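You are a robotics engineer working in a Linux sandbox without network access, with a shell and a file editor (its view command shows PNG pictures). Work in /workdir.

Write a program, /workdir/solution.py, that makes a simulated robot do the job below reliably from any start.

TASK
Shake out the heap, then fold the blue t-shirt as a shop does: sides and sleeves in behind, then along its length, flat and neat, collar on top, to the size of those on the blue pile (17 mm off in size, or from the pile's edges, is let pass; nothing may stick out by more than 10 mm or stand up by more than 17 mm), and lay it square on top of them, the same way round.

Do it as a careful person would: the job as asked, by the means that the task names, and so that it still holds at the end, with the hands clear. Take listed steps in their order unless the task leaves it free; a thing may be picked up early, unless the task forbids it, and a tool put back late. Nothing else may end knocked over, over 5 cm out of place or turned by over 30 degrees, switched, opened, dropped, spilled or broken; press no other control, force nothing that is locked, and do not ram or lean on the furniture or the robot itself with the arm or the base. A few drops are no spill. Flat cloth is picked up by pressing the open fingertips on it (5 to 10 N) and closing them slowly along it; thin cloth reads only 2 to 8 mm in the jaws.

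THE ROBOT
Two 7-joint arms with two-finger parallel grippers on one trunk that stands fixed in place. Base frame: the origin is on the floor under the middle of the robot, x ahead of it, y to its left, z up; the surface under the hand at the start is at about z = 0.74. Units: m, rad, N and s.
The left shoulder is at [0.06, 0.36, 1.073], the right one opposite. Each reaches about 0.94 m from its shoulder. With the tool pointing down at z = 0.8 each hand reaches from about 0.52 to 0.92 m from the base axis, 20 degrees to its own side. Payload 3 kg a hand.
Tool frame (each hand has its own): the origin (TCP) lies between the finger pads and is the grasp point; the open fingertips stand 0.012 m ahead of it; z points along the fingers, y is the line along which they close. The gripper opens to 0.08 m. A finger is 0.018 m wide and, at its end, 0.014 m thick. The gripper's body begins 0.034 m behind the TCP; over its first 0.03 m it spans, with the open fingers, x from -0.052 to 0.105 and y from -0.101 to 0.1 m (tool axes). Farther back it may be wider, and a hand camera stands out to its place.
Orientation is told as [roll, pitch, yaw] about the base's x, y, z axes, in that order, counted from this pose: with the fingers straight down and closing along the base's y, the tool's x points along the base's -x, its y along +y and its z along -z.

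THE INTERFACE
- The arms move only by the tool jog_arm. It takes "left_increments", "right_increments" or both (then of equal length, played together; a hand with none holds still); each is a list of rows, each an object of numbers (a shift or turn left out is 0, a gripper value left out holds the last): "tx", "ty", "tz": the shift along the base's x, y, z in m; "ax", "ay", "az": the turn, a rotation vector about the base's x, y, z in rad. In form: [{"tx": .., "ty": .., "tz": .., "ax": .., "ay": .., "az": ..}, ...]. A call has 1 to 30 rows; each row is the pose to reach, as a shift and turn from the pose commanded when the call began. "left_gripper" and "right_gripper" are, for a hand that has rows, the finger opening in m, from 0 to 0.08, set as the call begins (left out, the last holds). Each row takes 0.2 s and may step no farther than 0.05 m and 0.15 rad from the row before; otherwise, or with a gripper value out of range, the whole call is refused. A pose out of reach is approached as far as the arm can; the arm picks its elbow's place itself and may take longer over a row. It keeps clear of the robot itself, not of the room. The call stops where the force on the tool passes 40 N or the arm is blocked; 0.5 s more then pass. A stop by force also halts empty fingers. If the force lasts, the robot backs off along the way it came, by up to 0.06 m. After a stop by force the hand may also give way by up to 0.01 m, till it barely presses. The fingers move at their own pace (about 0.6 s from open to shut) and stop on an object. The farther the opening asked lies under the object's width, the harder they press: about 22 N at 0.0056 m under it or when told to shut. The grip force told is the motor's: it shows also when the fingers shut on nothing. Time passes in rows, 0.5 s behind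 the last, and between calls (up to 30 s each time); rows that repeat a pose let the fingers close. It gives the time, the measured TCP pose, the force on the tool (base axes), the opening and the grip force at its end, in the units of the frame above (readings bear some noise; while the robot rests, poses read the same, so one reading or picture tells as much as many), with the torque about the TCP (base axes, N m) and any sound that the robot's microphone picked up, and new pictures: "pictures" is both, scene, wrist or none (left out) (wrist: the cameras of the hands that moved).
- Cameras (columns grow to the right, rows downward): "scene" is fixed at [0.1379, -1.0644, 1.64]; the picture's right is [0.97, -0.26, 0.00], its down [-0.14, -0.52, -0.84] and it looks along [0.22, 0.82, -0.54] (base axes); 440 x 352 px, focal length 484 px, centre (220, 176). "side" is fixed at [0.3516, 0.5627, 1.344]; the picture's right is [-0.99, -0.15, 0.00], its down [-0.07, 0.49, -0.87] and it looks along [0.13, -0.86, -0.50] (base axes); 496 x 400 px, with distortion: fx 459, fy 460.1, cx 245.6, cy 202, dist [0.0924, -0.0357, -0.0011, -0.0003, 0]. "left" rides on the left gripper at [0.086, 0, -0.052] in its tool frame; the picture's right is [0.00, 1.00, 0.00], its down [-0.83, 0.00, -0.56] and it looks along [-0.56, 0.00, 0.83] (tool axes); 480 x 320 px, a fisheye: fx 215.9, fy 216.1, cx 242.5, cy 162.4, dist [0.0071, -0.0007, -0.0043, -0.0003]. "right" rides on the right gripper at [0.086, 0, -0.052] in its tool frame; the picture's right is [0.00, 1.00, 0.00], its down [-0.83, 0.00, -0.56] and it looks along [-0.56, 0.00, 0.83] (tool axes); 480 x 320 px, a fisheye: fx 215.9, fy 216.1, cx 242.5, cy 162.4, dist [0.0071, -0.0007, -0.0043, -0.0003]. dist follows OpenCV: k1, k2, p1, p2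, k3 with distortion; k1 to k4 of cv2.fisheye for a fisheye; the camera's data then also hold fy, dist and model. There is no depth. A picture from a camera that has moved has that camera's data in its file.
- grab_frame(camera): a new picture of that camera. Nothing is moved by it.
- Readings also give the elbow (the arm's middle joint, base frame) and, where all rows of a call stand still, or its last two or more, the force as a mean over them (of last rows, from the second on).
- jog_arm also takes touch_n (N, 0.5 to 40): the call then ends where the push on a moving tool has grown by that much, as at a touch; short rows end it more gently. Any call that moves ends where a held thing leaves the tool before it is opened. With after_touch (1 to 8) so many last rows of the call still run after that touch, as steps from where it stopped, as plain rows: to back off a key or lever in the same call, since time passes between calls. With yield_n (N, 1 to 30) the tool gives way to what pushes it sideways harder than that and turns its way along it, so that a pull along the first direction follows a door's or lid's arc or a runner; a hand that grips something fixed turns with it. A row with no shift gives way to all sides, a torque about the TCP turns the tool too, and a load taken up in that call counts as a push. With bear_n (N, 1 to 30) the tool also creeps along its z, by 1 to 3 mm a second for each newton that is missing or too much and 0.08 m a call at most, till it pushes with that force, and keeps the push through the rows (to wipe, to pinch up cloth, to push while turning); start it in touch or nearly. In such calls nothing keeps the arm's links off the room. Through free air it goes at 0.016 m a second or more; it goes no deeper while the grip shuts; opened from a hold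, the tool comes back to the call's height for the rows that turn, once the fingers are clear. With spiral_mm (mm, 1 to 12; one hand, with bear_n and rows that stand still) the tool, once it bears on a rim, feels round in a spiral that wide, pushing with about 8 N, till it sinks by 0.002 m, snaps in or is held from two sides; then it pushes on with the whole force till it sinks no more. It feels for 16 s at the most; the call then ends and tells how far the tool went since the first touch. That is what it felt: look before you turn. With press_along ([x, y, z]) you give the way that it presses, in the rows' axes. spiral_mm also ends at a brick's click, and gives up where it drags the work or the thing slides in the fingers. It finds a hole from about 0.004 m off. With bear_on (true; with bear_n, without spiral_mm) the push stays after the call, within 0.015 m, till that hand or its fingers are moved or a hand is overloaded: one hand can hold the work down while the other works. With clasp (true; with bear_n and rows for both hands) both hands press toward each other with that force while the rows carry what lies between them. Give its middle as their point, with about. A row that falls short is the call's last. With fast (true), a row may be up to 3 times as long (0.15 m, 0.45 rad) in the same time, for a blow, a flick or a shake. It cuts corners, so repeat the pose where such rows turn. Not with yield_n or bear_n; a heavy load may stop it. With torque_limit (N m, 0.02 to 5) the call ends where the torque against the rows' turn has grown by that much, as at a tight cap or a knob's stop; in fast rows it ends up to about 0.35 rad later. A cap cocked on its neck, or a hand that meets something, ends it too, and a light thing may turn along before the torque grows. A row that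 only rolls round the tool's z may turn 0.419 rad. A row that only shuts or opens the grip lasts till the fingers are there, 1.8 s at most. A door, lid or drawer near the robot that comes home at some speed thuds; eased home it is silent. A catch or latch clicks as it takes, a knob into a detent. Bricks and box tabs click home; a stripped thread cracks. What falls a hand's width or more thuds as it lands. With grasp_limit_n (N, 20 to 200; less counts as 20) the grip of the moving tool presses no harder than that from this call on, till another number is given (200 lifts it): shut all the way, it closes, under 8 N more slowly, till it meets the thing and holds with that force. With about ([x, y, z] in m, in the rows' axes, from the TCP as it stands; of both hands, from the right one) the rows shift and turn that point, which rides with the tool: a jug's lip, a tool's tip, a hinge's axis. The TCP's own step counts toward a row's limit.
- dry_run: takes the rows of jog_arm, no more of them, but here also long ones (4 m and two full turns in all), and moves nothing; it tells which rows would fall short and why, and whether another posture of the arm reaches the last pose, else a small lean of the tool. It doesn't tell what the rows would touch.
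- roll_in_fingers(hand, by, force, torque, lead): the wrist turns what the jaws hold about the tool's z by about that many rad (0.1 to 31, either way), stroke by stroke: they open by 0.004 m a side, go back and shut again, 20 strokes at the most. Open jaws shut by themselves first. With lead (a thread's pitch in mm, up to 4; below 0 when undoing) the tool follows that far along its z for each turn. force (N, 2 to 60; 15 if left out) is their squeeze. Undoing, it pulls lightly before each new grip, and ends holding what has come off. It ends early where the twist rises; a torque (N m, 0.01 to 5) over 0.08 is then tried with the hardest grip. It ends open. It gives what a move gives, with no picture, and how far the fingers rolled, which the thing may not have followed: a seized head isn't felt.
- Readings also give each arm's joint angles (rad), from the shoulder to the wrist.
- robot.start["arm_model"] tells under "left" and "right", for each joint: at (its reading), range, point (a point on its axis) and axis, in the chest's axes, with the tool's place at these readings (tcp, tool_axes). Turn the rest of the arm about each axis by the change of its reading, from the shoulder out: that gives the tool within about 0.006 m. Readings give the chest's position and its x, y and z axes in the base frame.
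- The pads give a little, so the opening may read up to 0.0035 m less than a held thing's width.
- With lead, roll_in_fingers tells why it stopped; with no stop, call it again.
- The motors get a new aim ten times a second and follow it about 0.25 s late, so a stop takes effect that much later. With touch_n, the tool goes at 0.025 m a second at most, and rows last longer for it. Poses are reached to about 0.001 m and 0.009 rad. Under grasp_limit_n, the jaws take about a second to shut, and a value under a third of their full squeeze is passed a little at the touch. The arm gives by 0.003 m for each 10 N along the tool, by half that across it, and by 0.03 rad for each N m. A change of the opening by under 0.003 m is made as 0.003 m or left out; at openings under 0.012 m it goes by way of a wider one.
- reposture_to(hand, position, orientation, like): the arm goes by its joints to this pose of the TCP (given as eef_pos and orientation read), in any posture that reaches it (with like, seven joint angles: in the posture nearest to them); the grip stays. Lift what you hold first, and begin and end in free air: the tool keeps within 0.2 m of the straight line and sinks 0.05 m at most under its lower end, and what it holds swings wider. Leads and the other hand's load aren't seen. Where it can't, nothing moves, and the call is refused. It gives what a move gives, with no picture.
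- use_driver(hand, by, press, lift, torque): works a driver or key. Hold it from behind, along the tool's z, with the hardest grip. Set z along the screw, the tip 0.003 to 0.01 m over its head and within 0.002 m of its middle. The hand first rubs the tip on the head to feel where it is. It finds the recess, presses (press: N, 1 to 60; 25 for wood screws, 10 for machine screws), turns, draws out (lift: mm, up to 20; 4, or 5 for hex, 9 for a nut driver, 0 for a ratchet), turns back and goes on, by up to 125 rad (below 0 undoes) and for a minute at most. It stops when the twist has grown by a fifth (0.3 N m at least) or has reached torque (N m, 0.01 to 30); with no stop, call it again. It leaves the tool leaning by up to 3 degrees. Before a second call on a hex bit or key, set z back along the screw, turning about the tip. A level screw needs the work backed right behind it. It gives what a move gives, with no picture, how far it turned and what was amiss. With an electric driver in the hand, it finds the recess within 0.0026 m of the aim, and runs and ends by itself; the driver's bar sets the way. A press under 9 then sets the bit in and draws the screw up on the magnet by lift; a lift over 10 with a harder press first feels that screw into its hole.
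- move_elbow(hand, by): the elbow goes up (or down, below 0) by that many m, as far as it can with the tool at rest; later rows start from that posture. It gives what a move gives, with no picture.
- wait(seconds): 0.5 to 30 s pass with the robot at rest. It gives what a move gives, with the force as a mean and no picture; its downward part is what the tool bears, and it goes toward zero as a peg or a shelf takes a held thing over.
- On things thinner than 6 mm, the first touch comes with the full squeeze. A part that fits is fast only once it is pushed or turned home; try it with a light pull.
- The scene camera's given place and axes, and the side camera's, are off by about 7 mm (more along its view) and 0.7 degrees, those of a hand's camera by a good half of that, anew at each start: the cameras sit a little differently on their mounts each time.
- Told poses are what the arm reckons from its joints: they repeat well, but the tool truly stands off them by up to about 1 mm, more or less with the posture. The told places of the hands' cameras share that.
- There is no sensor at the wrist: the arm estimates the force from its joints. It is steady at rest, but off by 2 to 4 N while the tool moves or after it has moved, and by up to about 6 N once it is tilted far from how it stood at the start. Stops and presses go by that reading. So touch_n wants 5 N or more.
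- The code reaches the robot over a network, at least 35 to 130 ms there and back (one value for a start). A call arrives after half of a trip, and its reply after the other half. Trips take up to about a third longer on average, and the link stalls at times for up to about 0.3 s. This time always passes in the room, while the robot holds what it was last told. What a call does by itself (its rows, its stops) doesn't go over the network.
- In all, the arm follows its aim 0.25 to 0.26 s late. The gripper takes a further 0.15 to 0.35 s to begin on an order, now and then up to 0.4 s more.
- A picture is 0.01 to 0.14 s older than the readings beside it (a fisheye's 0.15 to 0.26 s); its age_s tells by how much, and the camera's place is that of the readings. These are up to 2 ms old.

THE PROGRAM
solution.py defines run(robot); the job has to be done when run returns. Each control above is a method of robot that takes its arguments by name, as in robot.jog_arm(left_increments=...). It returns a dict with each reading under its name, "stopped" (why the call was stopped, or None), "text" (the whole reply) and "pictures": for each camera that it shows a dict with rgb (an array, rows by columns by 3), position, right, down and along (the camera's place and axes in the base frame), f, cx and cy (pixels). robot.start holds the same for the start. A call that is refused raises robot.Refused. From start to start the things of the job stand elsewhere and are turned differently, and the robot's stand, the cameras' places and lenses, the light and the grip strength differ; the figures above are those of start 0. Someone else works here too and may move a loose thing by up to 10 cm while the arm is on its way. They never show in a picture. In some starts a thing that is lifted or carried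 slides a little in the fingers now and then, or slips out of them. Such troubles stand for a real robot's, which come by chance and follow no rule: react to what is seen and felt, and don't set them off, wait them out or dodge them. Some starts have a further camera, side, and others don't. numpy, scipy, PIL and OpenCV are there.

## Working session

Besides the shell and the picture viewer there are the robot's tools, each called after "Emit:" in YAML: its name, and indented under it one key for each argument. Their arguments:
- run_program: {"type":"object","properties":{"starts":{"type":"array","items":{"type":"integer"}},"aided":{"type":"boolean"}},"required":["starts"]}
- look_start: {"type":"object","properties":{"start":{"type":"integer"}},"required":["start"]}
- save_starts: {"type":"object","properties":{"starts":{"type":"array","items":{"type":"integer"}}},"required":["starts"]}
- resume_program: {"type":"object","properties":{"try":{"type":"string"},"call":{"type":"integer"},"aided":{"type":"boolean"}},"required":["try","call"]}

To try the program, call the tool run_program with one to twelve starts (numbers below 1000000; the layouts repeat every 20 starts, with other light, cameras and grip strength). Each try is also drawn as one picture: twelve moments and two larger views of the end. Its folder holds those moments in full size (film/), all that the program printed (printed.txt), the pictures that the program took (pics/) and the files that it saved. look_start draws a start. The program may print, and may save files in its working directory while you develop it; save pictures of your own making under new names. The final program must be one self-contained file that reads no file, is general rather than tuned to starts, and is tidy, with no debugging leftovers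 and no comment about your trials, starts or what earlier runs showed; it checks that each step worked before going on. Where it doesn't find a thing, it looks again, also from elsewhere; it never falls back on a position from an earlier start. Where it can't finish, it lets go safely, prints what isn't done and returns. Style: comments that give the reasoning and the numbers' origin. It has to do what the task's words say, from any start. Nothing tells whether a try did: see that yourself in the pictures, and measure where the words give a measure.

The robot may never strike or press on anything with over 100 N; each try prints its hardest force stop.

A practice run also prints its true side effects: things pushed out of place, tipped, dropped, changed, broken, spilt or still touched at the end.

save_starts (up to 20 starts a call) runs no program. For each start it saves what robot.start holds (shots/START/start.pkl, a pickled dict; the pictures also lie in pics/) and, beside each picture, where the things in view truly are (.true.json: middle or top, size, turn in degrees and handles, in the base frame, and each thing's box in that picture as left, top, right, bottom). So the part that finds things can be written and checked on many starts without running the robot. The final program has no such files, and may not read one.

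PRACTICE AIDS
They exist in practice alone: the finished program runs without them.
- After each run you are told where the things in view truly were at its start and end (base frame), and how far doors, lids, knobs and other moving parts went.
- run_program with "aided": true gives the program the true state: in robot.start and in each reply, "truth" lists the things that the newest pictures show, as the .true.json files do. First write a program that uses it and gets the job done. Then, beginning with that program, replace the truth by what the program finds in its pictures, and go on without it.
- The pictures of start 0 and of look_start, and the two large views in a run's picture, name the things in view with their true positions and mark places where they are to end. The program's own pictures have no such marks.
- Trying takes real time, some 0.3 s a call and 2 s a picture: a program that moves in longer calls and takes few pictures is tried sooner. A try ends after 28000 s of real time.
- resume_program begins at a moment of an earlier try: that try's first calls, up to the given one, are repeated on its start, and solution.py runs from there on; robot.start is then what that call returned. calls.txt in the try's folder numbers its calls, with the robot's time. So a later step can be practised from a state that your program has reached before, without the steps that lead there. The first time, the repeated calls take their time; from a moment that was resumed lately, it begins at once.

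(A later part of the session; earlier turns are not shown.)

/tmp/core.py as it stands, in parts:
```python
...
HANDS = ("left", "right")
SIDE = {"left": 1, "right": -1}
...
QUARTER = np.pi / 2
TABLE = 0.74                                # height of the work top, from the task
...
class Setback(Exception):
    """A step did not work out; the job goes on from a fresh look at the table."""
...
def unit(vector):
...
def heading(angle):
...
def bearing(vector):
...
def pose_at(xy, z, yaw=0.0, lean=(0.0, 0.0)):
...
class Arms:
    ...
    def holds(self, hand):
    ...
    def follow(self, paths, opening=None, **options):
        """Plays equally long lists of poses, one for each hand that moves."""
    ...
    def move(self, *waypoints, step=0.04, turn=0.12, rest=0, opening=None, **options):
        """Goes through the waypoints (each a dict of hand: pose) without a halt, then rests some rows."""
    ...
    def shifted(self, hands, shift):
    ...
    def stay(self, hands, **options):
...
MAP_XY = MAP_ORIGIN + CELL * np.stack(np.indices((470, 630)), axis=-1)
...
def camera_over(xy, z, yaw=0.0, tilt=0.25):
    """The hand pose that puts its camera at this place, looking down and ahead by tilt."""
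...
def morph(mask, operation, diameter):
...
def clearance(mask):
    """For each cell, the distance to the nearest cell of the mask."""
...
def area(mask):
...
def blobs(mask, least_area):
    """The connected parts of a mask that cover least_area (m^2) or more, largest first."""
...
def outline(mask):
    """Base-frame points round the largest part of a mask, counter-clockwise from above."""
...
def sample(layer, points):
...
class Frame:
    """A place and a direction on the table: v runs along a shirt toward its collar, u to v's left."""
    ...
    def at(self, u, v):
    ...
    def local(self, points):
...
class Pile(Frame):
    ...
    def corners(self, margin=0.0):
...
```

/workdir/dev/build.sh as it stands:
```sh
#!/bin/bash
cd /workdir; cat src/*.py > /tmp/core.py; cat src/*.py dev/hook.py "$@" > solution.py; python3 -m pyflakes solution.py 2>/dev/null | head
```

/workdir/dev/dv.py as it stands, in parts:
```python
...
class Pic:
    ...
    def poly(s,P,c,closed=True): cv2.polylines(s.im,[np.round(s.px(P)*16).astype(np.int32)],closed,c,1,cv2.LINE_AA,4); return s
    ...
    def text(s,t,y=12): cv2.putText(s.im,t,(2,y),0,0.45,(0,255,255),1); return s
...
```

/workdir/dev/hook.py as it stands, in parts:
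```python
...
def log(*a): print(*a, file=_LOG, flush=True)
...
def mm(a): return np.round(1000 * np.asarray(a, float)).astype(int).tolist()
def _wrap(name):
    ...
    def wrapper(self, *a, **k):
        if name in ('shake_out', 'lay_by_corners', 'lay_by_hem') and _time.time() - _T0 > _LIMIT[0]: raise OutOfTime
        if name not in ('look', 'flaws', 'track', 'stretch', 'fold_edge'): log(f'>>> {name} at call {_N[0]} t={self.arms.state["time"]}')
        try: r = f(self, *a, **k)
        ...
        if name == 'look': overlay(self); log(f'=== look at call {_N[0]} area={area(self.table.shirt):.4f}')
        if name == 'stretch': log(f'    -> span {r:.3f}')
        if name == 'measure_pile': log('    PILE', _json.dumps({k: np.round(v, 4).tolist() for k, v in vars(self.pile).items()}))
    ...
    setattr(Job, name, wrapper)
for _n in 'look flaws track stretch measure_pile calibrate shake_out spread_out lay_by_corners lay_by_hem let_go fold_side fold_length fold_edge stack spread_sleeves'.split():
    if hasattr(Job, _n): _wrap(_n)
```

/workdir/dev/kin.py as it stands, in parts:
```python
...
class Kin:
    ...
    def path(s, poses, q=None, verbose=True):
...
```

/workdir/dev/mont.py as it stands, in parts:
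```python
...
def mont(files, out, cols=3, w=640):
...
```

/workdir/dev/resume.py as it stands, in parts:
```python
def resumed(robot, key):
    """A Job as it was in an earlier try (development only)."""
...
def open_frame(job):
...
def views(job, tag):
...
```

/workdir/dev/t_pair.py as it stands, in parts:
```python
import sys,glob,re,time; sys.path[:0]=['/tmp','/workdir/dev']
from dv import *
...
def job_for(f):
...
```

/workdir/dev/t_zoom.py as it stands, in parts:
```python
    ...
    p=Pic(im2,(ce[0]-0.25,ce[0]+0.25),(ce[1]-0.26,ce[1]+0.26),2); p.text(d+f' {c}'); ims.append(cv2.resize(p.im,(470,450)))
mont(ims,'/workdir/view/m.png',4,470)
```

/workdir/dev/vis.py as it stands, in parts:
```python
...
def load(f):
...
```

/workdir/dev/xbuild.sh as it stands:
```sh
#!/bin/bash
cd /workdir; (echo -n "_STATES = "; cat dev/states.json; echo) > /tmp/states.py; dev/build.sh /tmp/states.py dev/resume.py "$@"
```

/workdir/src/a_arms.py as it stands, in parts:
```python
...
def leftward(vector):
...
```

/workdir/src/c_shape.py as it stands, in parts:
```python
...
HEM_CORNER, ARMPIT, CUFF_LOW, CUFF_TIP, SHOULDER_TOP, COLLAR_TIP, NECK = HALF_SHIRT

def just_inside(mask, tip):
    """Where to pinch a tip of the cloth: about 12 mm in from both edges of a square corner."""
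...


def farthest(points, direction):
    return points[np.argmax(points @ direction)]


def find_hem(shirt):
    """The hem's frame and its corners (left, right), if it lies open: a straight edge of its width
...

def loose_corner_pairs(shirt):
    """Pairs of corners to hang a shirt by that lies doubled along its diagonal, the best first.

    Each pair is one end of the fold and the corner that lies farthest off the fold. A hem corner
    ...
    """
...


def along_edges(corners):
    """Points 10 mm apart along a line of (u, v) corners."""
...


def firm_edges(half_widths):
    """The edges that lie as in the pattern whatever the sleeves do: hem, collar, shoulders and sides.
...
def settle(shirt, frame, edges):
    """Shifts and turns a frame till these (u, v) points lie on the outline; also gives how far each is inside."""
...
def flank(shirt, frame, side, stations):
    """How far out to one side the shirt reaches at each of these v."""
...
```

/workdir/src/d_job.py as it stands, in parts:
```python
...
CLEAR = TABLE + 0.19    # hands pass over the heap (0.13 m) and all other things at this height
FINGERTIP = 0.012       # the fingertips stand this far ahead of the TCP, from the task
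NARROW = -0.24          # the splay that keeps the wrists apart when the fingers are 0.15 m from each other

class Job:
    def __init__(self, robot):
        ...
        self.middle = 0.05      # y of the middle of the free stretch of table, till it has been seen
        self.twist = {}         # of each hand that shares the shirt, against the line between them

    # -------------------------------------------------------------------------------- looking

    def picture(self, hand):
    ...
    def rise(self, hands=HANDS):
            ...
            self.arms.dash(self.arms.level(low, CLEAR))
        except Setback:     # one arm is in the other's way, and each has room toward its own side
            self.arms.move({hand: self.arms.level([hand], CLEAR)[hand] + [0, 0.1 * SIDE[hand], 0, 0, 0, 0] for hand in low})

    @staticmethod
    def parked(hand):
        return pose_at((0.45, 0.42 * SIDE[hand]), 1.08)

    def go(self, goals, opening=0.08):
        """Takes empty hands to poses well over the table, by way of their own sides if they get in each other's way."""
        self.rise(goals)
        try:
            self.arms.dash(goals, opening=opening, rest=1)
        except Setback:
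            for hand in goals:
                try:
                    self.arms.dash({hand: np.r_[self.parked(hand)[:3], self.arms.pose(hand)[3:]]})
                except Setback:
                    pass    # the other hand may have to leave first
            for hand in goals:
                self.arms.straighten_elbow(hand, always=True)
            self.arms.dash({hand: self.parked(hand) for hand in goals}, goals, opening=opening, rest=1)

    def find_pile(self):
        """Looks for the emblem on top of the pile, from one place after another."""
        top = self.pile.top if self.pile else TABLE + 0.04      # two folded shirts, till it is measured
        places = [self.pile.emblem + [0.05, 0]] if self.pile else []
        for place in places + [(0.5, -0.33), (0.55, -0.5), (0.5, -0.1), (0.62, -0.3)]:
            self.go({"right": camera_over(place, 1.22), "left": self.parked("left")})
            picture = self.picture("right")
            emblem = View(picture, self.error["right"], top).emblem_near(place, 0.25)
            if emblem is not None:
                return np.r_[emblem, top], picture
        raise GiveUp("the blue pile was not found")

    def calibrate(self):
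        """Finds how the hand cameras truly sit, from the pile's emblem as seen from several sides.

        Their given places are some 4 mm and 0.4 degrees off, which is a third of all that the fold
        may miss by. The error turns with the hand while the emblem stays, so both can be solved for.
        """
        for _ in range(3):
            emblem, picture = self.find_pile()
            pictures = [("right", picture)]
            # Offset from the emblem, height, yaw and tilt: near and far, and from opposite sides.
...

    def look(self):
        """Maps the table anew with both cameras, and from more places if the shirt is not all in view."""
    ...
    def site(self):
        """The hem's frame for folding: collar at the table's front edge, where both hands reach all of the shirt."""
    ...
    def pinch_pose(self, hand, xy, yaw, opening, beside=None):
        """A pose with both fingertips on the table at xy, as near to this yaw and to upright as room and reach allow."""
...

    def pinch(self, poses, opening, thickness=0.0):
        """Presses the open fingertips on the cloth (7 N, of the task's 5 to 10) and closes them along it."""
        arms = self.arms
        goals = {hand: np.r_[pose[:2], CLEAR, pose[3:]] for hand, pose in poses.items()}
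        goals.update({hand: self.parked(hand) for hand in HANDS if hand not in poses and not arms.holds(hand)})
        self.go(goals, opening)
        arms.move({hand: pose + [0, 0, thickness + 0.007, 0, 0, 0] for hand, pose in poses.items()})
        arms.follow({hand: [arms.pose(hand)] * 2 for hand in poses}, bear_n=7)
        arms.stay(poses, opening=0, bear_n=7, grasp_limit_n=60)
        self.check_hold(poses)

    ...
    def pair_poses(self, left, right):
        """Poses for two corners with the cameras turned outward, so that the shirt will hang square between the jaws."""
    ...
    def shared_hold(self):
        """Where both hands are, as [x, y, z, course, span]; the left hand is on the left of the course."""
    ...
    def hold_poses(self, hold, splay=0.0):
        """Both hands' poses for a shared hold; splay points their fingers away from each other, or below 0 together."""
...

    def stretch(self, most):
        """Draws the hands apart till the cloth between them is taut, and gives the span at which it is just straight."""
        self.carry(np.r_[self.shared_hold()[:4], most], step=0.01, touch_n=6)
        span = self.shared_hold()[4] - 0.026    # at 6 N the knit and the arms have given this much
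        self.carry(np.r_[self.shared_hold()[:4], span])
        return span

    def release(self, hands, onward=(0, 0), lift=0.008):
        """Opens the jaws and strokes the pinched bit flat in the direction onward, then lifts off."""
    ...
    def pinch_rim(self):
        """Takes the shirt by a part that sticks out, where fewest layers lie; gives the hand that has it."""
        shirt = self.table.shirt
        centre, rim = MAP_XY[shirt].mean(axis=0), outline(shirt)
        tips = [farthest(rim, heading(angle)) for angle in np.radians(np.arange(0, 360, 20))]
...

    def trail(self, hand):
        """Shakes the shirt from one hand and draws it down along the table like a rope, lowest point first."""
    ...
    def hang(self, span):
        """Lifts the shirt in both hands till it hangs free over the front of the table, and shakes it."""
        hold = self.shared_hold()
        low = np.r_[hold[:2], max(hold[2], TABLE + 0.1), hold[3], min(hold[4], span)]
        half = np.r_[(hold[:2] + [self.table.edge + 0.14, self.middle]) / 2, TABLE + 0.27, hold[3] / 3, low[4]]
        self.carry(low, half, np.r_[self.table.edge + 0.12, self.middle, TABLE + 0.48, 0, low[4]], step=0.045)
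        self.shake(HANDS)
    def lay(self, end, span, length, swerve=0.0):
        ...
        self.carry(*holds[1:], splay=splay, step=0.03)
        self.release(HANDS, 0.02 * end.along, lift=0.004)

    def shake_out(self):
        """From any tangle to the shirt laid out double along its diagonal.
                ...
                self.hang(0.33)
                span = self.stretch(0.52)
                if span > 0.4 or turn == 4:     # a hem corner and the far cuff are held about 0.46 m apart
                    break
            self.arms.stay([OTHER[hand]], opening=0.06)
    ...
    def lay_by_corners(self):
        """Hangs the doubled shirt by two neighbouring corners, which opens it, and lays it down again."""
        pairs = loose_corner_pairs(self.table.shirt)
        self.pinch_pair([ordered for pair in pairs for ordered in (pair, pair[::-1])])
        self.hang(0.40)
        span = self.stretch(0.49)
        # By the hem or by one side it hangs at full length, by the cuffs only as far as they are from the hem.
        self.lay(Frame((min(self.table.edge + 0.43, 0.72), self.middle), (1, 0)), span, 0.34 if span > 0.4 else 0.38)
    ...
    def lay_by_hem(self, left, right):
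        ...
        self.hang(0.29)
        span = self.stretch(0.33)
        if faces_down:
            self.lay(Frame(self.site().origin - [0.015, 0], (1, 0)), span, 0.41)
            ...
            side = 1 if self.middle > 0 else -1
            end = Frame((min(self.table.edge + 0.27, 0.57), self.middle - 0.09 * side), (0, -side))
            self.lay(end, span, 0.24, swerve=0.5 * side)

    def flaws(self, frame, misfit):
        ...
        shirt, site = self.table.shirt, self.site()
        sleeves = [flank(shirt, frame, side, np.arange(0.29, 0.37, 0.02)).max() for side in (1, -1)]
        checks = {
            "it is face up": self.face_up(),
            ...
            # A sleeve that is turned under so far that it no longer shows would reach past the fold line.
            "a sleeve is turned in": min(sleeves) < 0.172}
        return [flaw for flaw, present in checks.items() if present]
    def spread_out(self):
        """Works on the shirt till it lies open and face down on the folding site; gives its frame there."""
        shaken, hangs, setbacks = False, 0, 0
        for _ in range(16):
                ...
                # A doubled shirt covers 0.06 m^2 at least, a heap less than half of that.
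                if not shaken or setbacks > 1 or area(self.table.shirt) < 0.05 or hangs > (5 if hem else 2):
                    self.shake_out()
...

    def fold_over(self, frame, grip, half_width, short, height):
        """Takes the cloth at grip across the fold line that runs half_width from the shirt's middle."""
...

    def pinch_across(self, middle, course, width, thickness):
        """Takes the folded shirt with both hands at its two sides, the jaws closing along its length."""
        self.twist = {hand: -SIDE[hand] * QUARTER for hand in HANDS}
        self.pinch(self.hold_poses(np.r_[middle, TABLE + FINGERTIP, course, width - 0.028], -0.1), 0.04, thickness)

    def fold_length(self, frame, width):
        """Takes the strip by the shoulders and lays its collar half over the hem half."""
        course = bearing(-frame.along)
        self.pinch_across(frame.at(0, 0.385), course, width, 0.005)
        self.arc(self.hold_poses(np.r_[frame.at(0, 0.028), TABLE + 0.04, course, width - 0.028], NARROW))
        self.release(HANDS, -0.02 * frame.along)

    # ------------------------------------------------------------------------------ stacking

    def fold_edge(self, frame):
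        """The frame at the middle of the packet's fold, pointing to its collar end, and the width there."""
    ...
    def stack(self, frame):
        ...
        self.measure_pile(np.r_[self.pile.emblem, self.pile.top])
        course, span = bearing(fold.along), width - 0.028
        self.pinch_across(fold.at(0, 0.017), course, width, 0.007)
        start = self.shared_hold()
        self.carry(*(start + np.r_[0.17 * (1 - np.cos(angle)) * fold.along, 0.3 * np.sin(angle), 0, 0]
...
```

```bash
cd /workdir; cp -r src /tmp/src_021; python3 - <<'E'
import re
def sub(path, old, new):
    s=open(path).read(); assert s.count(old)==1,(path,old[:60],s.count(old)); open(path,'w').write(s.replace(old,new))
def between(path, a, b, new):
    s=open(path).read(); i=s.index(a); j=s.index(b,i) if b else len(s); open(path,'w').write(s[:i]+new+s[j:])
C='src/c_shape.py'; D='src/d_job.py'
between(C,'\n\ndef loose_corner_pairs','def along_edges','''
def thick_part(shirt):
    """The shirt without its thin tips, which may stand up and are then seen out of place."""
    return blobs(morph(shirt, cv2.MORPH_OPEN, 0.016), 0)[0]


def loose_corner_pairs(shirt):
    """Pairs of corners to hang a shirt by that lies doubled along its diagonal, the best first.

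    Each pair is one end of the fold and the corner that lies farthest off the fold. From that corner
    the outline runs to one end by way of an armpit's notch; the other way is the hem or the shoulders.
    """
    body = thick_part(shirt)
    rim = outline(body)
    hull = cv2.convexHull(rim.astype(np.float32))
    coarse = cv2.approxPolyDP(hull, 0.02, True)[:, 0]
    first, second = max(zip(coarse, np.roll(coarse, 1, axis=0)), key=lambda edge: np.linalg.norm(edge[0] - edge[1]))
    fold = Frame(first, second - first)
    near_fold = rim[np.abs(fold.local(rim)[0]) < 0.04]
    ends = [farthest(near_fold, way * fold.along) for way in (1, -1)]

    tips = cv2.approxPolyDP(hull, 0.003, True)[:, 0]
    depth = np.abs(fold.local(tips)[0])
    # The share of cloth round a tip is 1/4 at a true corner and nears 1/2 along an edge.
    bluntness = np.array([shirt[np.linalg.norm(MAP_XY - tip, axis=-1) < 0.05].mean() for tip in tips])
    loose = tips[np.argmax(np.where(depth > 0.5 * depth.max(), depth - 0.6 * bluntness, -1))]

    def notch(end):
        return sample(clearance(body), np.linspace(loose, end, 30)).max() - 0.1 * np.linalg.norm(end - loose)
    return [(just_inside(body, end), just_inside(body, loose)) for end in sorted(ends, key=notch)
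            if np.linalg.norm(end - loose) > 0.2]


''')
s=open(C).read(); s+='''

def sleeve_reach(shirt, frame, side):
    return flank(shirt, frame, side, np.arange(0.29, 0.37, 0.02)).max()


STATIONS = np.arange(0.03, 0.39, 0.02)      # the v at which a strip's width is measured


def strip_axis(shirt, frame):
    """The frame on the middle line of a shirt with both sides folded in, and its two flanks at the stations."""
    offsets = (flank(shirt, frame, 1, STATIONS) - flank(shirt, frame, -1, STATIONS)) / 2
    slope, offset = np.polyfit(STATIONS, offsets, 1)
    axis = Frame(frame.at(offset, 0), frame.along + slope * frame.across)
    return axis, np.array([flank(shirt, axis, side, STATIONS) for side in (1, -1)])
'''
open(C,'w').write(s)

sub(D,'''        self.twist = {}         # of each hand that shares the shirt, against the line between them
''','''        self.twist = {}         # of each hand that shares the shirt, against the line between them
        self.missed = []        # places on the heap's rim where the jaws came up empty
        self.shaken = False
''')
sub(D,'''        arms.follow({hand: [arms.pose(hand)] * 2 for hand in poses}, bear_n=7)
        arms.stay(poses, opening=0, bear_n=7, grasp_limit_n=60)
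''','''        arms.follow({hand: [arms.pose(hand)] * 4 for hand in poses}, bear_n=7)
        try:
            arms.stay(poses, opening=0, bear_n=7, grasp_limit_n=60)
        except Setback:     # a fingertip has caught on the bare table; the hand has eased off since
            arms.stay(poses, opening=0, grasp_limit_n=60)
''')
between(D,'    def stretch(','    def release(','''    def stretch(self, most):
        """Draws the hands apart to this span, or till the cloth between them is just straight; gives the span."""
        self.carry(np.r_[self.shared_hold()[:4], most], step=0.01, touch_n=6)
        if self.arms.state["stopped"]:      # at 6 N the knit and the arms have given 0.026 m
            self.carry(self.shared_hold() - [0, 0, 0, 0, 0.026])
        return self.shared_hold()[4]

''')
between(D,'        shirt = self.table.shirt\n        centre, rim','    def trail(','''        shirt = thick_part(self.table.shirt)
        centre, rim = MAP_XY[shirt].mean(axis=0), outline(shirt)
        tips = [farthest(rim, heading(angle)) for angle in np.radians(np.arange(0, 360, 20))]
        for tip in sorted(tips, key=lambda tip: (sum(np.linalg.norm(tip - place) < 0.04 for place in self.missed),
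                                                 area(shirt & (np.linalg.norm(MAP_XY - tip, axis=-1) < 0.05)))):
            hand = "left" if tip[1] > centre[1] else "right"
            try:
                pose = self.pinch_pose(hand, just_inside(shirt, tip), bearing(centre - tip), 0.045)
            except Setback:
                continue
            self.missed.append(tip)
            self.pinch({hand: pose}, 0.045)
            self.missed.pop()
            return hand
        raise Setback("no edge of the shirt can be reached")

''')
sub(D,'''        """Lifts the shirt in both hands till it hangs free over the front of the table, and shakes it."""
''','''        """Lifts the shirt in both hands and shakes it, so high that it would swing over all things if one lost it."""
''')
sub(D,'''self.middle, TABLE + 0.48, 0, low[4]], step=0.045)''','''self.middle, TABLE + 0.6, 0, low[4]], step=0.045)''')
sub(D,'''                span = self.stretch(0.52)
                if span > 0.4 or turn == 4:     # a hem corner and the far cuff are held about 0.46 m apart
''','''                span = self.stretch(DIAGONAL)
                if span > 0.4 or turn == 4:     # no nearer pair of corners spans that much
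''')
sub(D,'''        span = self.stretch(0.49)
''','''        span = self.stretch(DIAGONAL)
''')
sub(D,'''NARROW = -0.24 ''','''DIAGONAL = 0.455        # a cuff and the other cuff, or the far hem corner, held this far apart are not yet taut
NARROW = -0.24 ''')
sub(D,'''        span = self.stretch(0.33)
''','''        span = self.stretch(0.302)      # the hem's width, less what lies beyond the fingers
''')
sub(D,'''            end = Frame((min(self.table.edge + 0.27, 0.57), self.middle - 0.09 * side), (0, -side))
            self.lay(end, span, 0.24, swerve=0.5 * side)
''','''            end = Frame((min(self.table.edge + 0.27, 0.57), self.middle - 0.14 * side), heading(-1.7 * side))
            self.lay(end, span, 0.38, swerve=1.1 * side)
''')
sub(D,'''        sleeves = [flank(shirt, frame, side, np.arange(0.29, 0.37, 0.02)).max() for side in (1, -1)]
''','')
sub(D,'''min(sleeves) < 0.172}''','''min(sleeve_reach(shirt, frame, side) for side in (1, -1)) < 0.172}''')
between(D,'        shaken, hangs, setbacks = False, 0, 0','            except Setback:\n                setbacks','''        hangs, setbacks = 0, 0
        for _ in range(16):
            try:
                self.look()
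                self.middle = self.site().origin[1]
                hem = find_hem(self.table.shirt)
                if hem and self.shaken:
                    frame, misfit = settle(self.table.shirt, hem[0], firm_edges({}))
                    if not self.flaws(frame, misfit):
                        return frame
                hangs += 1
                # A doubled shirt covers 0.06 m^2 at least, a heap less than half of that.
                if not self.shaken or setbacks > 1 or area(self.table.shirt) < 0.05 or hangs > (7 if hem else 3):
                    self.shake_out()
                    self.shaken, hangs = True, 0
                elif hem:
                    self.lay_by_hem(*hem[1:])
                else:
                    self.lay_by_corners()
                setbacks = 0
''')
between(D,'    def fold_over(','    def pinch_across(','''    @staticmethod
    def hand_for(frame, side):
        return "left" if side * frame.across[1] > 0 else "right"

    def open_sleeve(self, frame, side):
        """Sweeps outward just over a sleeve, which unrolls its end if that has curled over onto it."""
        hand, start = self.hand_for(frame, side), frame.at(side * 0.12, 0.325)
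        course = unit(side * frame.across - 0.45 * frame.along)     # square to the line that a sleeve curls along
        for length in (0.11, 0.09, 0.07):
            try:    # the room is checked 0.015 m farther out, for the cloth that the fingers push along
                pose = self.pinch_pose(hand, start + (length + 0.015) * course, bearing(-course), 0.025)
            except Setback:
                continue
            begin, end = (np.r_[start + run * course, pose[2] + 0.008, pose[3:]] for run in (0, length))
            self.approach({hand: begin}, 0.025)
            self.arms.move({hand: begin})
            self.arms.move({hand: end}, {hand: end + [0, 0, 0.04, 0, 0, 0]}, step=0.015)
            return

    def fold_over(self, frame, grip, line, pull, height):
        """Takes the cloth at grip to its mirror image in the line at u = line, plus a pull toward the collar."""
        u = frame.local(grip)[0]
        hand, inward = self.hand_for(frame, np.sign(u)), -np.sign(u) * frame.across
        pose = self.pinch_pose(hand, grip, bearing(-frame.along), 0.03)
        self.pinch({hand: pose}, 0.03)
        end = grip + 2 * (abs(u) - line) * inward + pull * frame.along
        self.arc({hand: pose_at(end, TABLE + height, pose[3])})
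        self.release([hand], 0.015 * inward)

    def fold_side(self, frame, side, half_widths):
        """Folds in one side, by its hem corner and then by its sleeve; gives the shirt's frame after that.

        The pinch and the stroke after it bring a fold some 0.005 m inside the line that the hand is
        mirrored in. That is left so at the hem, which then hides under the collar half. Pulling the
        sleeve toward the collar keeps the side seam taut, and so the fold straight.
        """
        outward = side * frame.across
        corner = farthest(outline(self.table.shirt), outward - frame.along)
        self.fold_over(frame, just_inside(self.table.shirt, corner), self.width / 2 - 0.002, 0.01, 0.026)
        frame = self.track(frame, half_widths)
        half_width = self.width / 2
        if -side in half_widths:    # the second fold makes up for what the first has missed by
            missed = np.median(flank(self.table.shirt, frame, -side, STATIONS[STATIONS > 0.22])) - half_width
            half_width -= np.clip(missed, -0.008, 0.008)
        rim = outline(self.table.shirt)
        tip = farthest(rim[frame.local(rim)[1] > 0.27], outward + 0.3 * frame.along)
        self.fold_over(frame, just_inside(self.table.shirt, tip), half_width + 0.006, 0.018, 0.033)
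        return self.track(frame, half_widths)

    def draw_in(self, frame, side, v, reach, excess):
        """Draws a flap farther in under the shut fingertips; its fold follows by 0.7 of their way."""
        hand, arms = self.hand_for(frame, side), self.arms
        pose = self.pinch_pose(hand, frame.at(side * (reach - 0.03), np.clip(v, 0.05, 0.35)), bearing(-frame.along), 0)
        self.approach({hand: pose}, 0)
        arms.move({hand: pose + [0, 0, 0.013, 0, 0, 0]})
        arms.follow({hand: [arms.pose(hand)] * 4}, bear_n=5)
        way = -side * frame.across * min(excess / 0.7, 0.035)
        arms.move(arms.shifted([hand], np.r_[way, 0]), step=0.007, rest=1, bear_n=5)
        arms.move(arms.shifted([hand], (0, 0, 0.07)))

    def fold_sides(self, frame):
        """Folds both sides onto the back; gives the frame of the strip's middle line, and its width."""
        curled = [side for side in (1, -1) if sleeve_reach(self.table.shirt, frame, side) < CUFF_TIP[0] - 0.015]
        for side in curled:
            self.open_sleeve(frame, side)
            frame = self.track(frame, {})
        half_widths = {}
        for side in (1, -1):
            half_widths[side] = self.width / 2
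            frame = self.fold_side(frame, side, half_widths)
        for _ in range(5):
            axis, flanks = strip_axis(self.table.shirt, frame)
            if flanks.max() < self.width / 2 + 0.005:
                break
            index, station = np.unravel_index(flanks.argmax(), flanks.shape)
            self.draw_in(axis, (1, -1)[index], STATIONS[station], flanks.max(), flanks.max() - self.width / 2)
            frame = self.track(frame, half_widths)
        axis, flanks = strip_axis(self.table.shirt, frame)
        width = np.median(flanks.sum(axis=0)[STATIONS > 0.22])
        if abs(width - self.width) > 0.012 or flanks.max() > width / 2 + 0.01:
            raise Setback("the sides were not folded to the pile's width")
        return axis, width

''')
sub(D,'''        arms = self.arms
        goals = {hand: np.r_[pose[:2], CLEAR, pose[3:]] for hand, pose in poses.items()}
        goals.update({hand: self.parked(hand) for hand in HANDS if hand not in poses and not arms.holds(hand)})
        self.go(goals, opening)
''','''        arms = self.arms
        self.approach(poses, opening)
''')
sub(D,'''    def pinch(self, poses''','''    def approach(self, poses, opening):
        """Brings hands over these poses, and an idle one out of their way."""
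        goals = {hand: np.r_[pose[:2], CLEAR, pose[3:]] for hand, pose in poses.items()}
        goals.update({hand: self.parked(hand) for hand in HANDS if hand not in poses and not self.arms.holds(hand)})
        self.go(goals, opening)

    def pinch(self, poses''')
sub(D,'''    def look(self):''','''    @property
    def width(self):
        """Of the folded shirt: midway between the top shirt's and that of the whole pile, which is 0.012 m more."""
        return self.pile.width + 0.005

    def look(self):''')
between(D,'    def pinch_across(','    # ------------------------------------------------------------------------------ stacking','''    def pinch_across(self, middle, course, width, thickness):
        """Takes the folded shirt with both hands near its two sides, the jaws closing along its length."""
        self.twist = {hand: -SIDE[hand] * QUARTER for hand in HANDS}
        span = max(width - 0.032, 0.15)     # any nearer, and the wrists would meet
        self.pinch(self.hold_poses(np.r_[middle, TABLE + FINGERTIP, course, span], -0.1), 0.04, thickness)
        return span

    def fold_length(self, frame, width):
        """Takes the strip by the shoulders and lays its collar half over the hem half."""
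        course = bearing(-frame.along)
        span = self.pinch_across(frame.at(0, 0.385), course, width, 0.005)
        self.arc(self.hold_poses(np.r_[frame.at(0, 0.05), TABLE + 0.04, course, span], NARROW))
        self.release(HANDS, -0.02 * frame.along)

''')
sub(D,'''        course, span = bearing(fold.along), width - 0.028
        self.pinch_across(fold.at(0, 0.017), course, width, 0.007)
''','''        span = self.pinch_across(fold.at(0, 0.017), bearing(fold.along), width, 0.007)
''')
H='dev/hook.py'
sub(H,"        if name == 'stretch':","        if name == 'calibrate': log('    ERROR', _json.dumps({h: e.round(5).tolist() for h, e in self.error.items()}))\n        if name == 'fold_sides': log('    STRIP', mm(r[0].origin), 'width', mm(r[1]), mm(strip_axis(self.table.shirt, r[0])[1].sum(0)))\n        if name == 'stretch':")
sub(H,"fold_side fold_length fold_edge stack spread_sleeves","fold_sides fold_side fold_length fold_edge stack open_sleeve draw_in")
sub(H,"""log(f'>>> {name} at call {_N[0]} t={self.arms.state["time"]}')""","""log(f'>>> {name} at call {_N[0]} t={self.arms.state["time"]}', *([a[1], mm(a[2:])] if name == 'draw_in' else []))""")
E
cat > dev/x6.py <<'E'

def run(robot):
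    key = {19: 3, 29: 6, 25: 8}[round(robot.start['time'] / 10)]
    job = resumed(robot, key)
    frame = open_frame(job)
    frame, width = job.fold_sides(frame)
    job.fold_length(frame, width)
    job.go({'left': camera_over(frame.at(0, 0.12), 1.05, tilt=0.2), 'right': job.parked('right')}); job.picture('left')
    job.stack(frame)
    views(job, 'laid')
E
dev/xbuild.sh dev/x6.py; cat > dev/t_corners.py <<'E'
import sys; sys.path[:0]=['/tmp','/workdir/dev']
from t_pair import *
ims=[]
for f in sorted(glob.glob('/workdir/runs/02[01]_start*/map_*.npz')):
    J=job_for(f); m=J.table.shirt
    if area(m)<0.05 or find_hem(m) or ('start4/' in f and '021' in f and not f.endswith(('068.npz','162.npz'))): continue
    if '021' in f and int(f[-7:-4])>{3:100,6:150,8:135}.get(int(f.split('start')[1].split('/')[0]),999): continue
    if ims and last.shape==m.shape and (last^m).sum()<600: continue
    last=m
    d=np.load(f); e=J.table.edge; p=Pic(d['im'][...,::-1],(e,e+0.6),(J.middle-0.3,J.middle+0.3),1)
    pairs=loose_corner_pairs(m); t=''
    for k,pr in enumerate(pairs):
        ok=0
        for o in (pr,pr[::-1]):
            try: J.pair_poses(*o); ok+=1
            except Setback: pass
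        t+=str(ok); p.poly(np.array(pr),[(0,255,0),(0,0,255)][k],False)
    p.text(f.split('runs/')[1].replace('start','').replace('map_','')[:-4]+' '+t); ims.append(cv2.resize(p.im,(240,240)))
mont(ims,'/workdir/view/m.png',8,240); print(len(ims))
E
python3 dev/t_corners.py
```

```text
30
```

Emit:
resume_program:
  try: "021_start6"
  call: 155
  aided: true

```text
start 6: the program crashed; ended at 379 s after 71 calls; force stops 0; side effects: none; picture: runs/025_start6/film.png
truly, at the start (base frame, m): blue t-shirt middle [0.42, -0.087, 0.774], its own corners (two of the hem, then the upper outer ends) [[0.409, -0.121, 0.741], [0.398, -0.063, 0.742], [0.411, 0.025, 0.741], [0.463, -0.14, 0.741]], the middle of its top edge [0.415, -0.063, 0.797], 18% lying open; folded blue t-shirt middle [0.424, -0.343, 0.771], turned -109.0 degrees; folded blue t-shirt middle [0.433, -0.341, 0.75], turned -112.0 degrees; washing basket middle [0.755, -0.323, 0.777], turned -96.0 degrees; icing bottle middle [0.548, -0.59, 0.791], turned -90.0 degrees; icing bottle middle [0.468, -0.59, 0.791], turned -90.0 degrees; icing bottle middle [0.388, -0.59, 0.791], turned -90.0 degrees
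truly, at the end (base frame, m): blue t-shirt middle [0.54, 0.05, 0.749], its own corners (two of the hem, then the upper outer ends) [[0.723, 0.077, 0.765], [0.721, 0.054, 0.752], [0.446, 0.07, 0.756], [0.461, 0.041, 0.772]], the middle of its top edge [0.343, 0.055, 0.742], 48% lying open
Traceback (most recent call last):
  File "solution.py", line 1317, in run
    frame, width = job.fold_sides(frame)
                   ~~~~~~~~~~~~~~^^^^^^^
  File "solution.py", line 1277, in wrapper
    try: r = f(self, *a, **k)
             ~^^^^^^^^^^^^^^^
  File "solution.py", line 1185, in fold_sides
    raise Setback("the sides were not folded to the pile's width")
<run_path>.Setback: the sides were not folded to the pile's width
```

```bash
cd /workdir; d=runs/025_start6; grep -E "FRAME|FLANK|>>>|STRIP" $d/log.txt; cp view/m.png view/corners.png; python3 dev/maps.py 025 280 6:2,3,4,5,6,7 && python3 - <<'E'
import cv2,numpy as np
a=cv2.imread('/workdir/view/corners.png'); b=cv2.imread('/workdir/view/m.png'); b=np.pad(b,((0,0),(0,a.shape[1]-b.shape[1]),(0,0)))
cv2.imwrite('/workdir/view/m.png',np.vstack([a,b]))
E
```

```text
    FRAME 10 [746, 54] -0.4 {}
    FLANK 1 [146, 156, 158, 159, 159, 159, 157, 157, 208, 228, 244, 230, 184, 120]
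    FLANK -1 [162, 160, 156, 155, 157, 157, 159, 159, 166, 182, 194, 196, 178, 130]
>>> fold_sides at call 10 t=292.7
>>> open_sleeve at call 10 t=292.7
    FRAME 17 [745, 55] -1.0 {}
    FLANK 1 [146, 158, 159, 159, 160, 158, 159, 159, 214, 234, 247, 229, 187, 122]
    FLANK -1 [161, 160, 156, 157, 159, 160, 160, 161, 214, 234, 240, 223, 185, 126]
>>> fold_side at call 17 t=302.8
    FRAME 28 [757, 56] 0.3 {1: 91}
    FLANK 1 [70, 78, 85, 89, 97, 101, 113, 169, 198, 228, 224, 198, 164, 120]
    FLANK -1 [158, 157, 155, 155, 157, 159, 159, 162, 212, 232, 240, 226, 188, 132]
    FRAME 42 [758, 55] 0.7 {1: 91}
    FLANK 1 [69, 77, 82, 84, 86, 85, 87, 88, 88, 88, 87, 87, 89, 90]
    FLANK -1 [157, 156, 154, 154, 157, 159, 161, 164, 214, 234, 241, 227, 187, 136]
>>> fold_side at call 42 t=339.6
    FRAME 56 [761, 63] 1.1 {1: 91, -1: 91}
    FLANK 1 [67, 74, 82, 85, 87, 90, 91, 93, 92, 94, 93, 91, 92, 93]
    FLANK -1 [75, 80, 85, 89, 94, 108, 119, 176, 204, 221, 217, 192, 162, 119]
    FRAME 71 [762, 66] 1.8 {1: 91, -1: 91}
    FLANK 1 [70, 77, 84, 87, 90, 91, 92, 93, 93, 94, 91, 90, 91, 92]
    FLANK -1 [71, 73, 72, 71, 74, 75, 76, 73, 70, 71, 70, 71, 70, 71]Traceback (most recent call last):
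  File "/workdir/dev/maps.py", line 10, in <module>
    if sel: fs=[fs[int(i)] for i in sel.split(',')]
                ~~^^^^^^^^
IndexError: list index out of range
```

View /workdir/view/m.png

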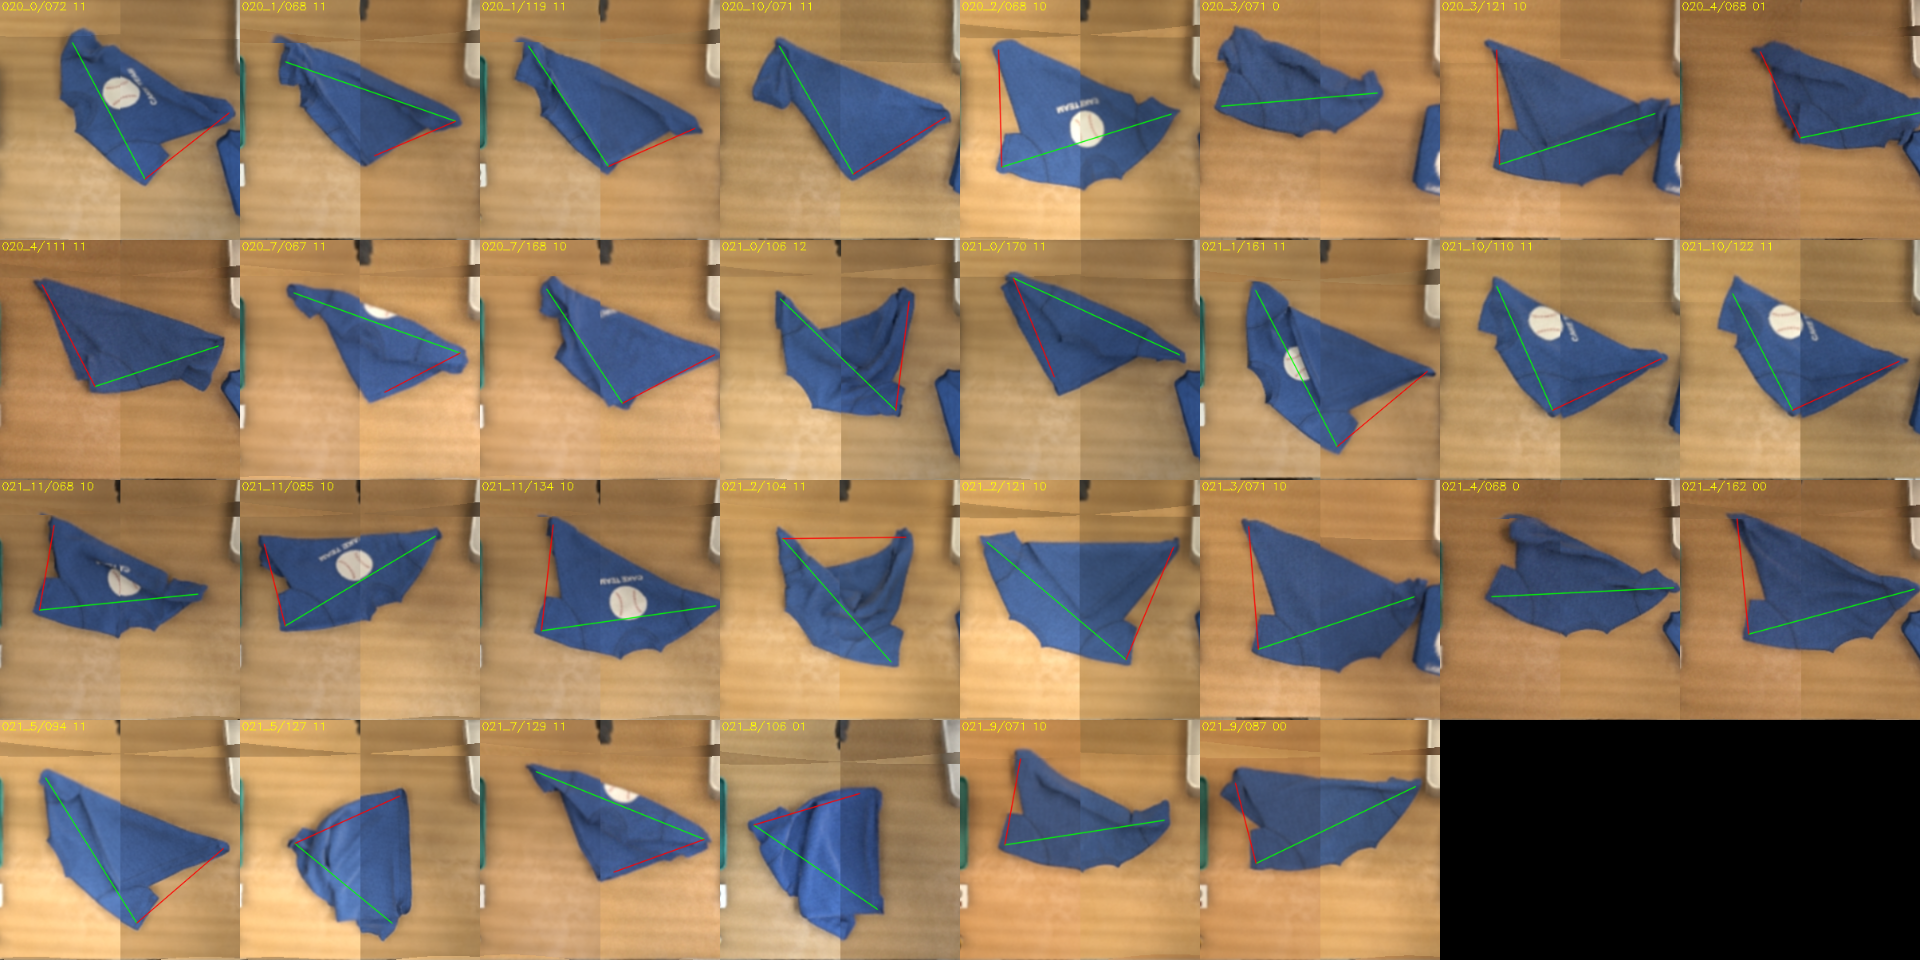

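```bash
cd /workdir; cat > dev/ed.py <<'E'
def sub(path, old, new):
    s=open(path).read(); assert s.count(old)==1,(path,old[:60],s.count(old)); open(path,'w').write(s.replace(old,new))
def between(path, a, b, new):
    s=open(path).read(); i=s.index(a); j=s.index(b,i) if b else len(s); open(path,'w').write(s[:i]+new+s[j:])
A='/workdir/src/a_arms.py'; B='/workdir/src/b_eyes.py'; C='/workdir/src/c_shape.py'; D='/workdir/src/d_job.py'; H='/workdir/dev/hook.py'
E
python3 - <<'E'
import sys; sys.path.insert(0,'/workdir/dev')
from ed import *
between(C,'def just_inside','def farthest','''def just_inside(mask, tip, radius=0.028):
    """Where to pinch a tip of the cloth: about 12 mm in from both edges of a square corner."""
    return MAP_XY[mask & (np.linalg.norm(MAP_XY - tip, axis=-1) < radius)].mean(axis=0)


''')
between(C,'def loose_corner_pairs','def along_edges','''def loose_corner_pairs(shirt, laid):
    """Pairs of corners to hang a shirt by that was laid down doubled, heading this way; the best first.

    Each pair is one end of the fold and the corner that lies farthest off the fold. If that is a
    cuff, the other cuff is the end over 0.41 m from it; a hem corner shares the hem with the nearer end.
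    """
    body = thick_part(shirt)
    tips = cv2.approxPolyDP(cv2.convexHull(outline(body).astype(np.float32)), 0.003, True)[:, 0]
    ends = [farthest(tips, laid + side * leftward(laid)) for side in (1, -1)]
    depth = np.abs((tips - ends[0]) @ leftward(unit(ends[1] - ends[0])))
    # The share of cloth round a tip is 1/4 at a true corner and nears 1/2 along an edge.
    bluntness = np.array([shirt[np.linalg.norm(MAP_XY - tip, axis=-1) < 0.05].mean() for tip in tips])
    loose = tips[np.argmax(np.where(depth > 0.5 * depth.max(), depth - 0.6 * bluntness, -1))]
    nearer, farther = sorted(ends, key=lambda end: np.linalg.norm(end - loose))
    ends = (farther, nearer) if np.linalg.norm(farther - loose) > 0.41 else (nearer, farther)
    # A tip that lies against something can still be taken farther in.
    return [(just_inside(body, end, radius), just_inside(body, loose)) for end in ends for radius in (0.028, 0.05, 0.07)
            if np.linalg.norm(end - loose) > 0.2]


''')
sub(D,"loose_corner_pairs(self.table.shirt)","loose_corner_pairs(self.table.shirt, self.laid)")
sub(D,"        self.shaken = False\n","        self.laid = None        # the way that the hands went when they last laid the shirt down\n")
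sub(D,"        self.release(HANDS, 0.02 * end.along, lift=0.004)\n","        self.release(HANDS, 0.02 * end.along, lift=0.004)\n        self.laid = end.along\n")
sub(D,"                if hem and self.shaken:\n","                shaken = self.laid is not None\n                if hem and shaken:\n")
sub(D,"if not self.shaken or setbacks","if not shaken or setbacks")
sub(D,"self.shaken, hangs = True, 0","hangs = 0")
between(D,"        half_width = self.width / 2\n        if -side in","        return self.track(frame, half_widths)\n\n    def draw_in",'''        line, height = self.width / 2 + 0.009, 0.033
        if -side in half_widths:
            # The second fold makes up for what the first has missed by, and ends on top of its sleeve.
            missed = np.median(flank(self.table.shirt, frame, -side, STATIONS[STATIONS > 0.22])) - self.width / 2
            line, height = line + 0.002 - np.clip(missed, -0.008, 0.008), 0.043
        rim = outline(self.table.shirt)
        tip = farthest(rim[frame.local(rim)[1] > 0.27], outward + 0.3 * frame.along)
        self.fold_over(frame, just_inside(self.table.shirt, tip), line, 0.018, height)
''')
sub(D,"just_inside(self.table.shirt, corner), self.width / 2 - 0.002, 0.01, 0.026)","just_inside(self.table.shirt, corner), self.width / 2, 0.01, 0.028)")
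sub(D,"bring a fold some 0.005 m inside","bring a fold some 0.009 m inside")
sub('/workdir/dev/t_corners.py',"pairs=loose_corner_pairs(m); t=''","""L=[l for l in open(os.path.dirname(f)+'/log.txt') if 'release<lay' in l and int(l[1:l.index(']')])<int(f[-7:-4])][-1]
    l_,r_=[np.array(eval(x))[:2] for x in re.findall(r'[LR](\\[[^]]*\\])',L)]
    pairs=loose_corner_pairs(m,-leftward(unit(l_-r_))); t=''""")
sub('/workdir/dev/t_corners.py',"[(0,255,0),(0,0,255)][k]","[(0,255,0),(0,0,255)][k//3]")
sub('/workdir/dev/x6.py',"    frame, width = job.fold_sides(frame)\n","""    try: frame, width = job.fold_sides(frame)
    except Setback:
        frame, f = strip_axis(job.table.shirt, frame); width = np.median(f.sum(0)[STATIONS > 0.22])
""")
E
dev/xbuild.sh dev/x6.py; python3 dev/t_corners.py
```

```text
30
```

Emit:
resume_program:
  try: "021_start6"
  call: 155
  aided: true

```text
start 6: the program ran to its end; ended at 450 s after 97 calls; force stops 0; side effects: none; picture: runs/026_start6/film.png
truly, at the start (base frame, m): blue t-shirt middle [0.42, -0.087, 0.774], its own corners (two of the hem, then the upper outer ends) [[0.409, -0.121, 0.741], [0.398, -0.063, 0.742], [0.411, 0.025, 0.741], [0.463, -0.14, 0.741]], the middle of its top edge [0.415, -0.063, 0.797], 18% lying open; folded blue t-shirt middle [0.424, -0.343, 0.771], turned -109.0 degrees; folded blue t-shirt middle [0.433, -0.341, 0.75], turned -112.0 degrees; washing basket middle [0.755, -0.323, 0.777], turned -96.0 degrees; icing bottle middle [0.548, -0.59, 0.791], turned -90.0 degrees; icing bottle middle [0.468, -0.59, 0.791], turned -90.0 degrees; icing bottle middle [0.388, -0.59, 0.791], turned -90.0 degrees
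truly, at the end (base frame, m): blue t-shirt middle [0.403, -0.333, 0.796], its own corners (two of the hem, then the upper outer ends) [[0.476, -0.329, 0.798], [0.455, -0.384, 0.79], [0.453, -0.319, 0.805], [0.416, -0.356, 0.788]], the middle of its top edge [0.509, -0.353, 0.784], 27% lying open; small dropper bottle middle [0.348, 0.411, 0.773], turned -65.0 degrees; icing bottle middle [0.468, -0.59, 0.791], turned -90.0 degrees; icing bottle middle [0.388, -0.59, 0.791], turned -90.0 degrees; colour holder middle [0.418, 0.495, 0.753], turned -90.0 degrees; small dropper bottle middle [0.308, 0.453, 0.773], turned -90.0 degrees; small dropper bottle middle [0.308, 0.369, 0.773], turned -115.0 degrees; icing bottle middle [0.548, -0.59, 0.791], turned -90.0 degrees; striped tea towel middle [0.607, 0.504, 0.767], its own corners [[0.62, 0.646, 0.766], [0.542, 0.504, 0.745], [0.688, 0.402, 0.747], [0.677, 0.488, 0.745]], 20% lying open; folded blue t-shirt middle [0.424, -0.343, 0.771], turned -109.0 degrees; towel tray middle [0.593, 0.495, 0.752], turned -90.0 degrees; star nozzle middle [0.438, -0.66, 0.759], turned -90.0 degrees; grass nozzle middle [0.498, -0.66, 0.756], turned -90.0 degrees; folded blue t-shirt middle [0.433, -0.341, 0.75], turned -112.0 degrees; round nozzle middle [0.378, -0.66, 0.758], turned -90.0 degrees
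```

```bash
cd /workdir; d=runs/026_start6; grep -E "FRAME|FLANK|>>>|STRIP|FOLD|!!!" $d/log.txt; cp view/m.png view/corners.png; ls $d/pics/*.png | tail -12
```

```text
    FRAME 10 [745, 56] -0.2 {}
    FLANK 1 [142, 158, 158, 160, 160, 160, 158, 159, 207, 227, 245, 231, 187, 123]
    FLANK -1 [162, 160, 156, 158, 158, 158, 160, 160, 169, 183, 193, 195, 177, 127]
>>> fold_sides at call 10 t=292.5
>>> open_sleeve at call 10 t=292.5
    FRAME 17 [746, 56] -0.9 {}
    FLANK 1 [148, 158, 159, 157, 160, 158, 159, 159, 210, 234, 247, 229, 187, 122]
    FLANK -1 [160, 158, 155, 157, 158, 160, 160, 163, 216, 240, 246, 223, 185, 124]
>>> fold_side at call 17 t=303.1
    FRAME 28 [754, 53] -0.6 {1: 91}
    FLANK 1 [71, 79, 85, 90, 96, 102, 113, 165, 199, 230, 224, 200, 166, 121]
    FLANK -1 [157, 155, 153, 156, 158, 160, 160, 163, 213, 234, 246, 230, 192, 131]
    FRAME 39 [755, 56] 0.2 {1: 91}
    FLANK 1 [76, 84, 87, 91, 93, 93, 95, 97, 97, 95, 95, 92, 94, 94]
    FLANK -1 [156, 154, 153, 155, 157, 161, 161, 163, 215, 237, 247, 230, 192, 134]
>>> fold_side at call 39 t=338.8
    FRAME 50 [761, 53] -1.1 {1: 91, -1: 91}
    FLANK 1 [65, 76, 82, 87, 92, 94, 97, 99, 100, 98, 97, 96, 98, 97]
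    FLANK -1 [95, 97, 100, 105, 111, 116, 127, 139, 206, 230, 225, 203, 172, 125]
    FRAME 62 [762, 53] -1.1 {1: 91, -1: 91}
    FLANK 1 [64, 74, 83, 87, 92, 95, 97, 100, 100, 99, 97, 96, 99, 97]
    FLANK -1 [86, 84, 81, 81, 80, 80, 79, 75, 72, 71, 73, 72, 72, 71]
    STRIP [762, 56] width 171 [154, 158, 162, 166, 169, 171, 173, 174, 173, 173, 173, 173, 171, 171, 171, 171, 170, 169]
>>> fold_length at call 62 t=384.7
>>> stack at call 72 t=409.7
    FOLD [562, 45] 3.3 width 185 at v [4, 200]
>>> measure_pile at call 79 t=415.1
runs/026_start6/pics/244_left.png
runs/026_start6/pics/245_right.png
runs/026_start6/pics/257_left.png
runs/026_start6/pics/258_right.png
runs/026_start6/pics/269_left.png
runs/026_start6/pics/272_left.png
runs/026_start6/pics/273_right.png
runs/026_start6/pics/275_left.png
runs/026_start6/pics/276_right.png
runs/026_start6/pics/279_right.png
runs/026_start6/pics/292_right.png
runs/026_start6/pics/295_left.png
```

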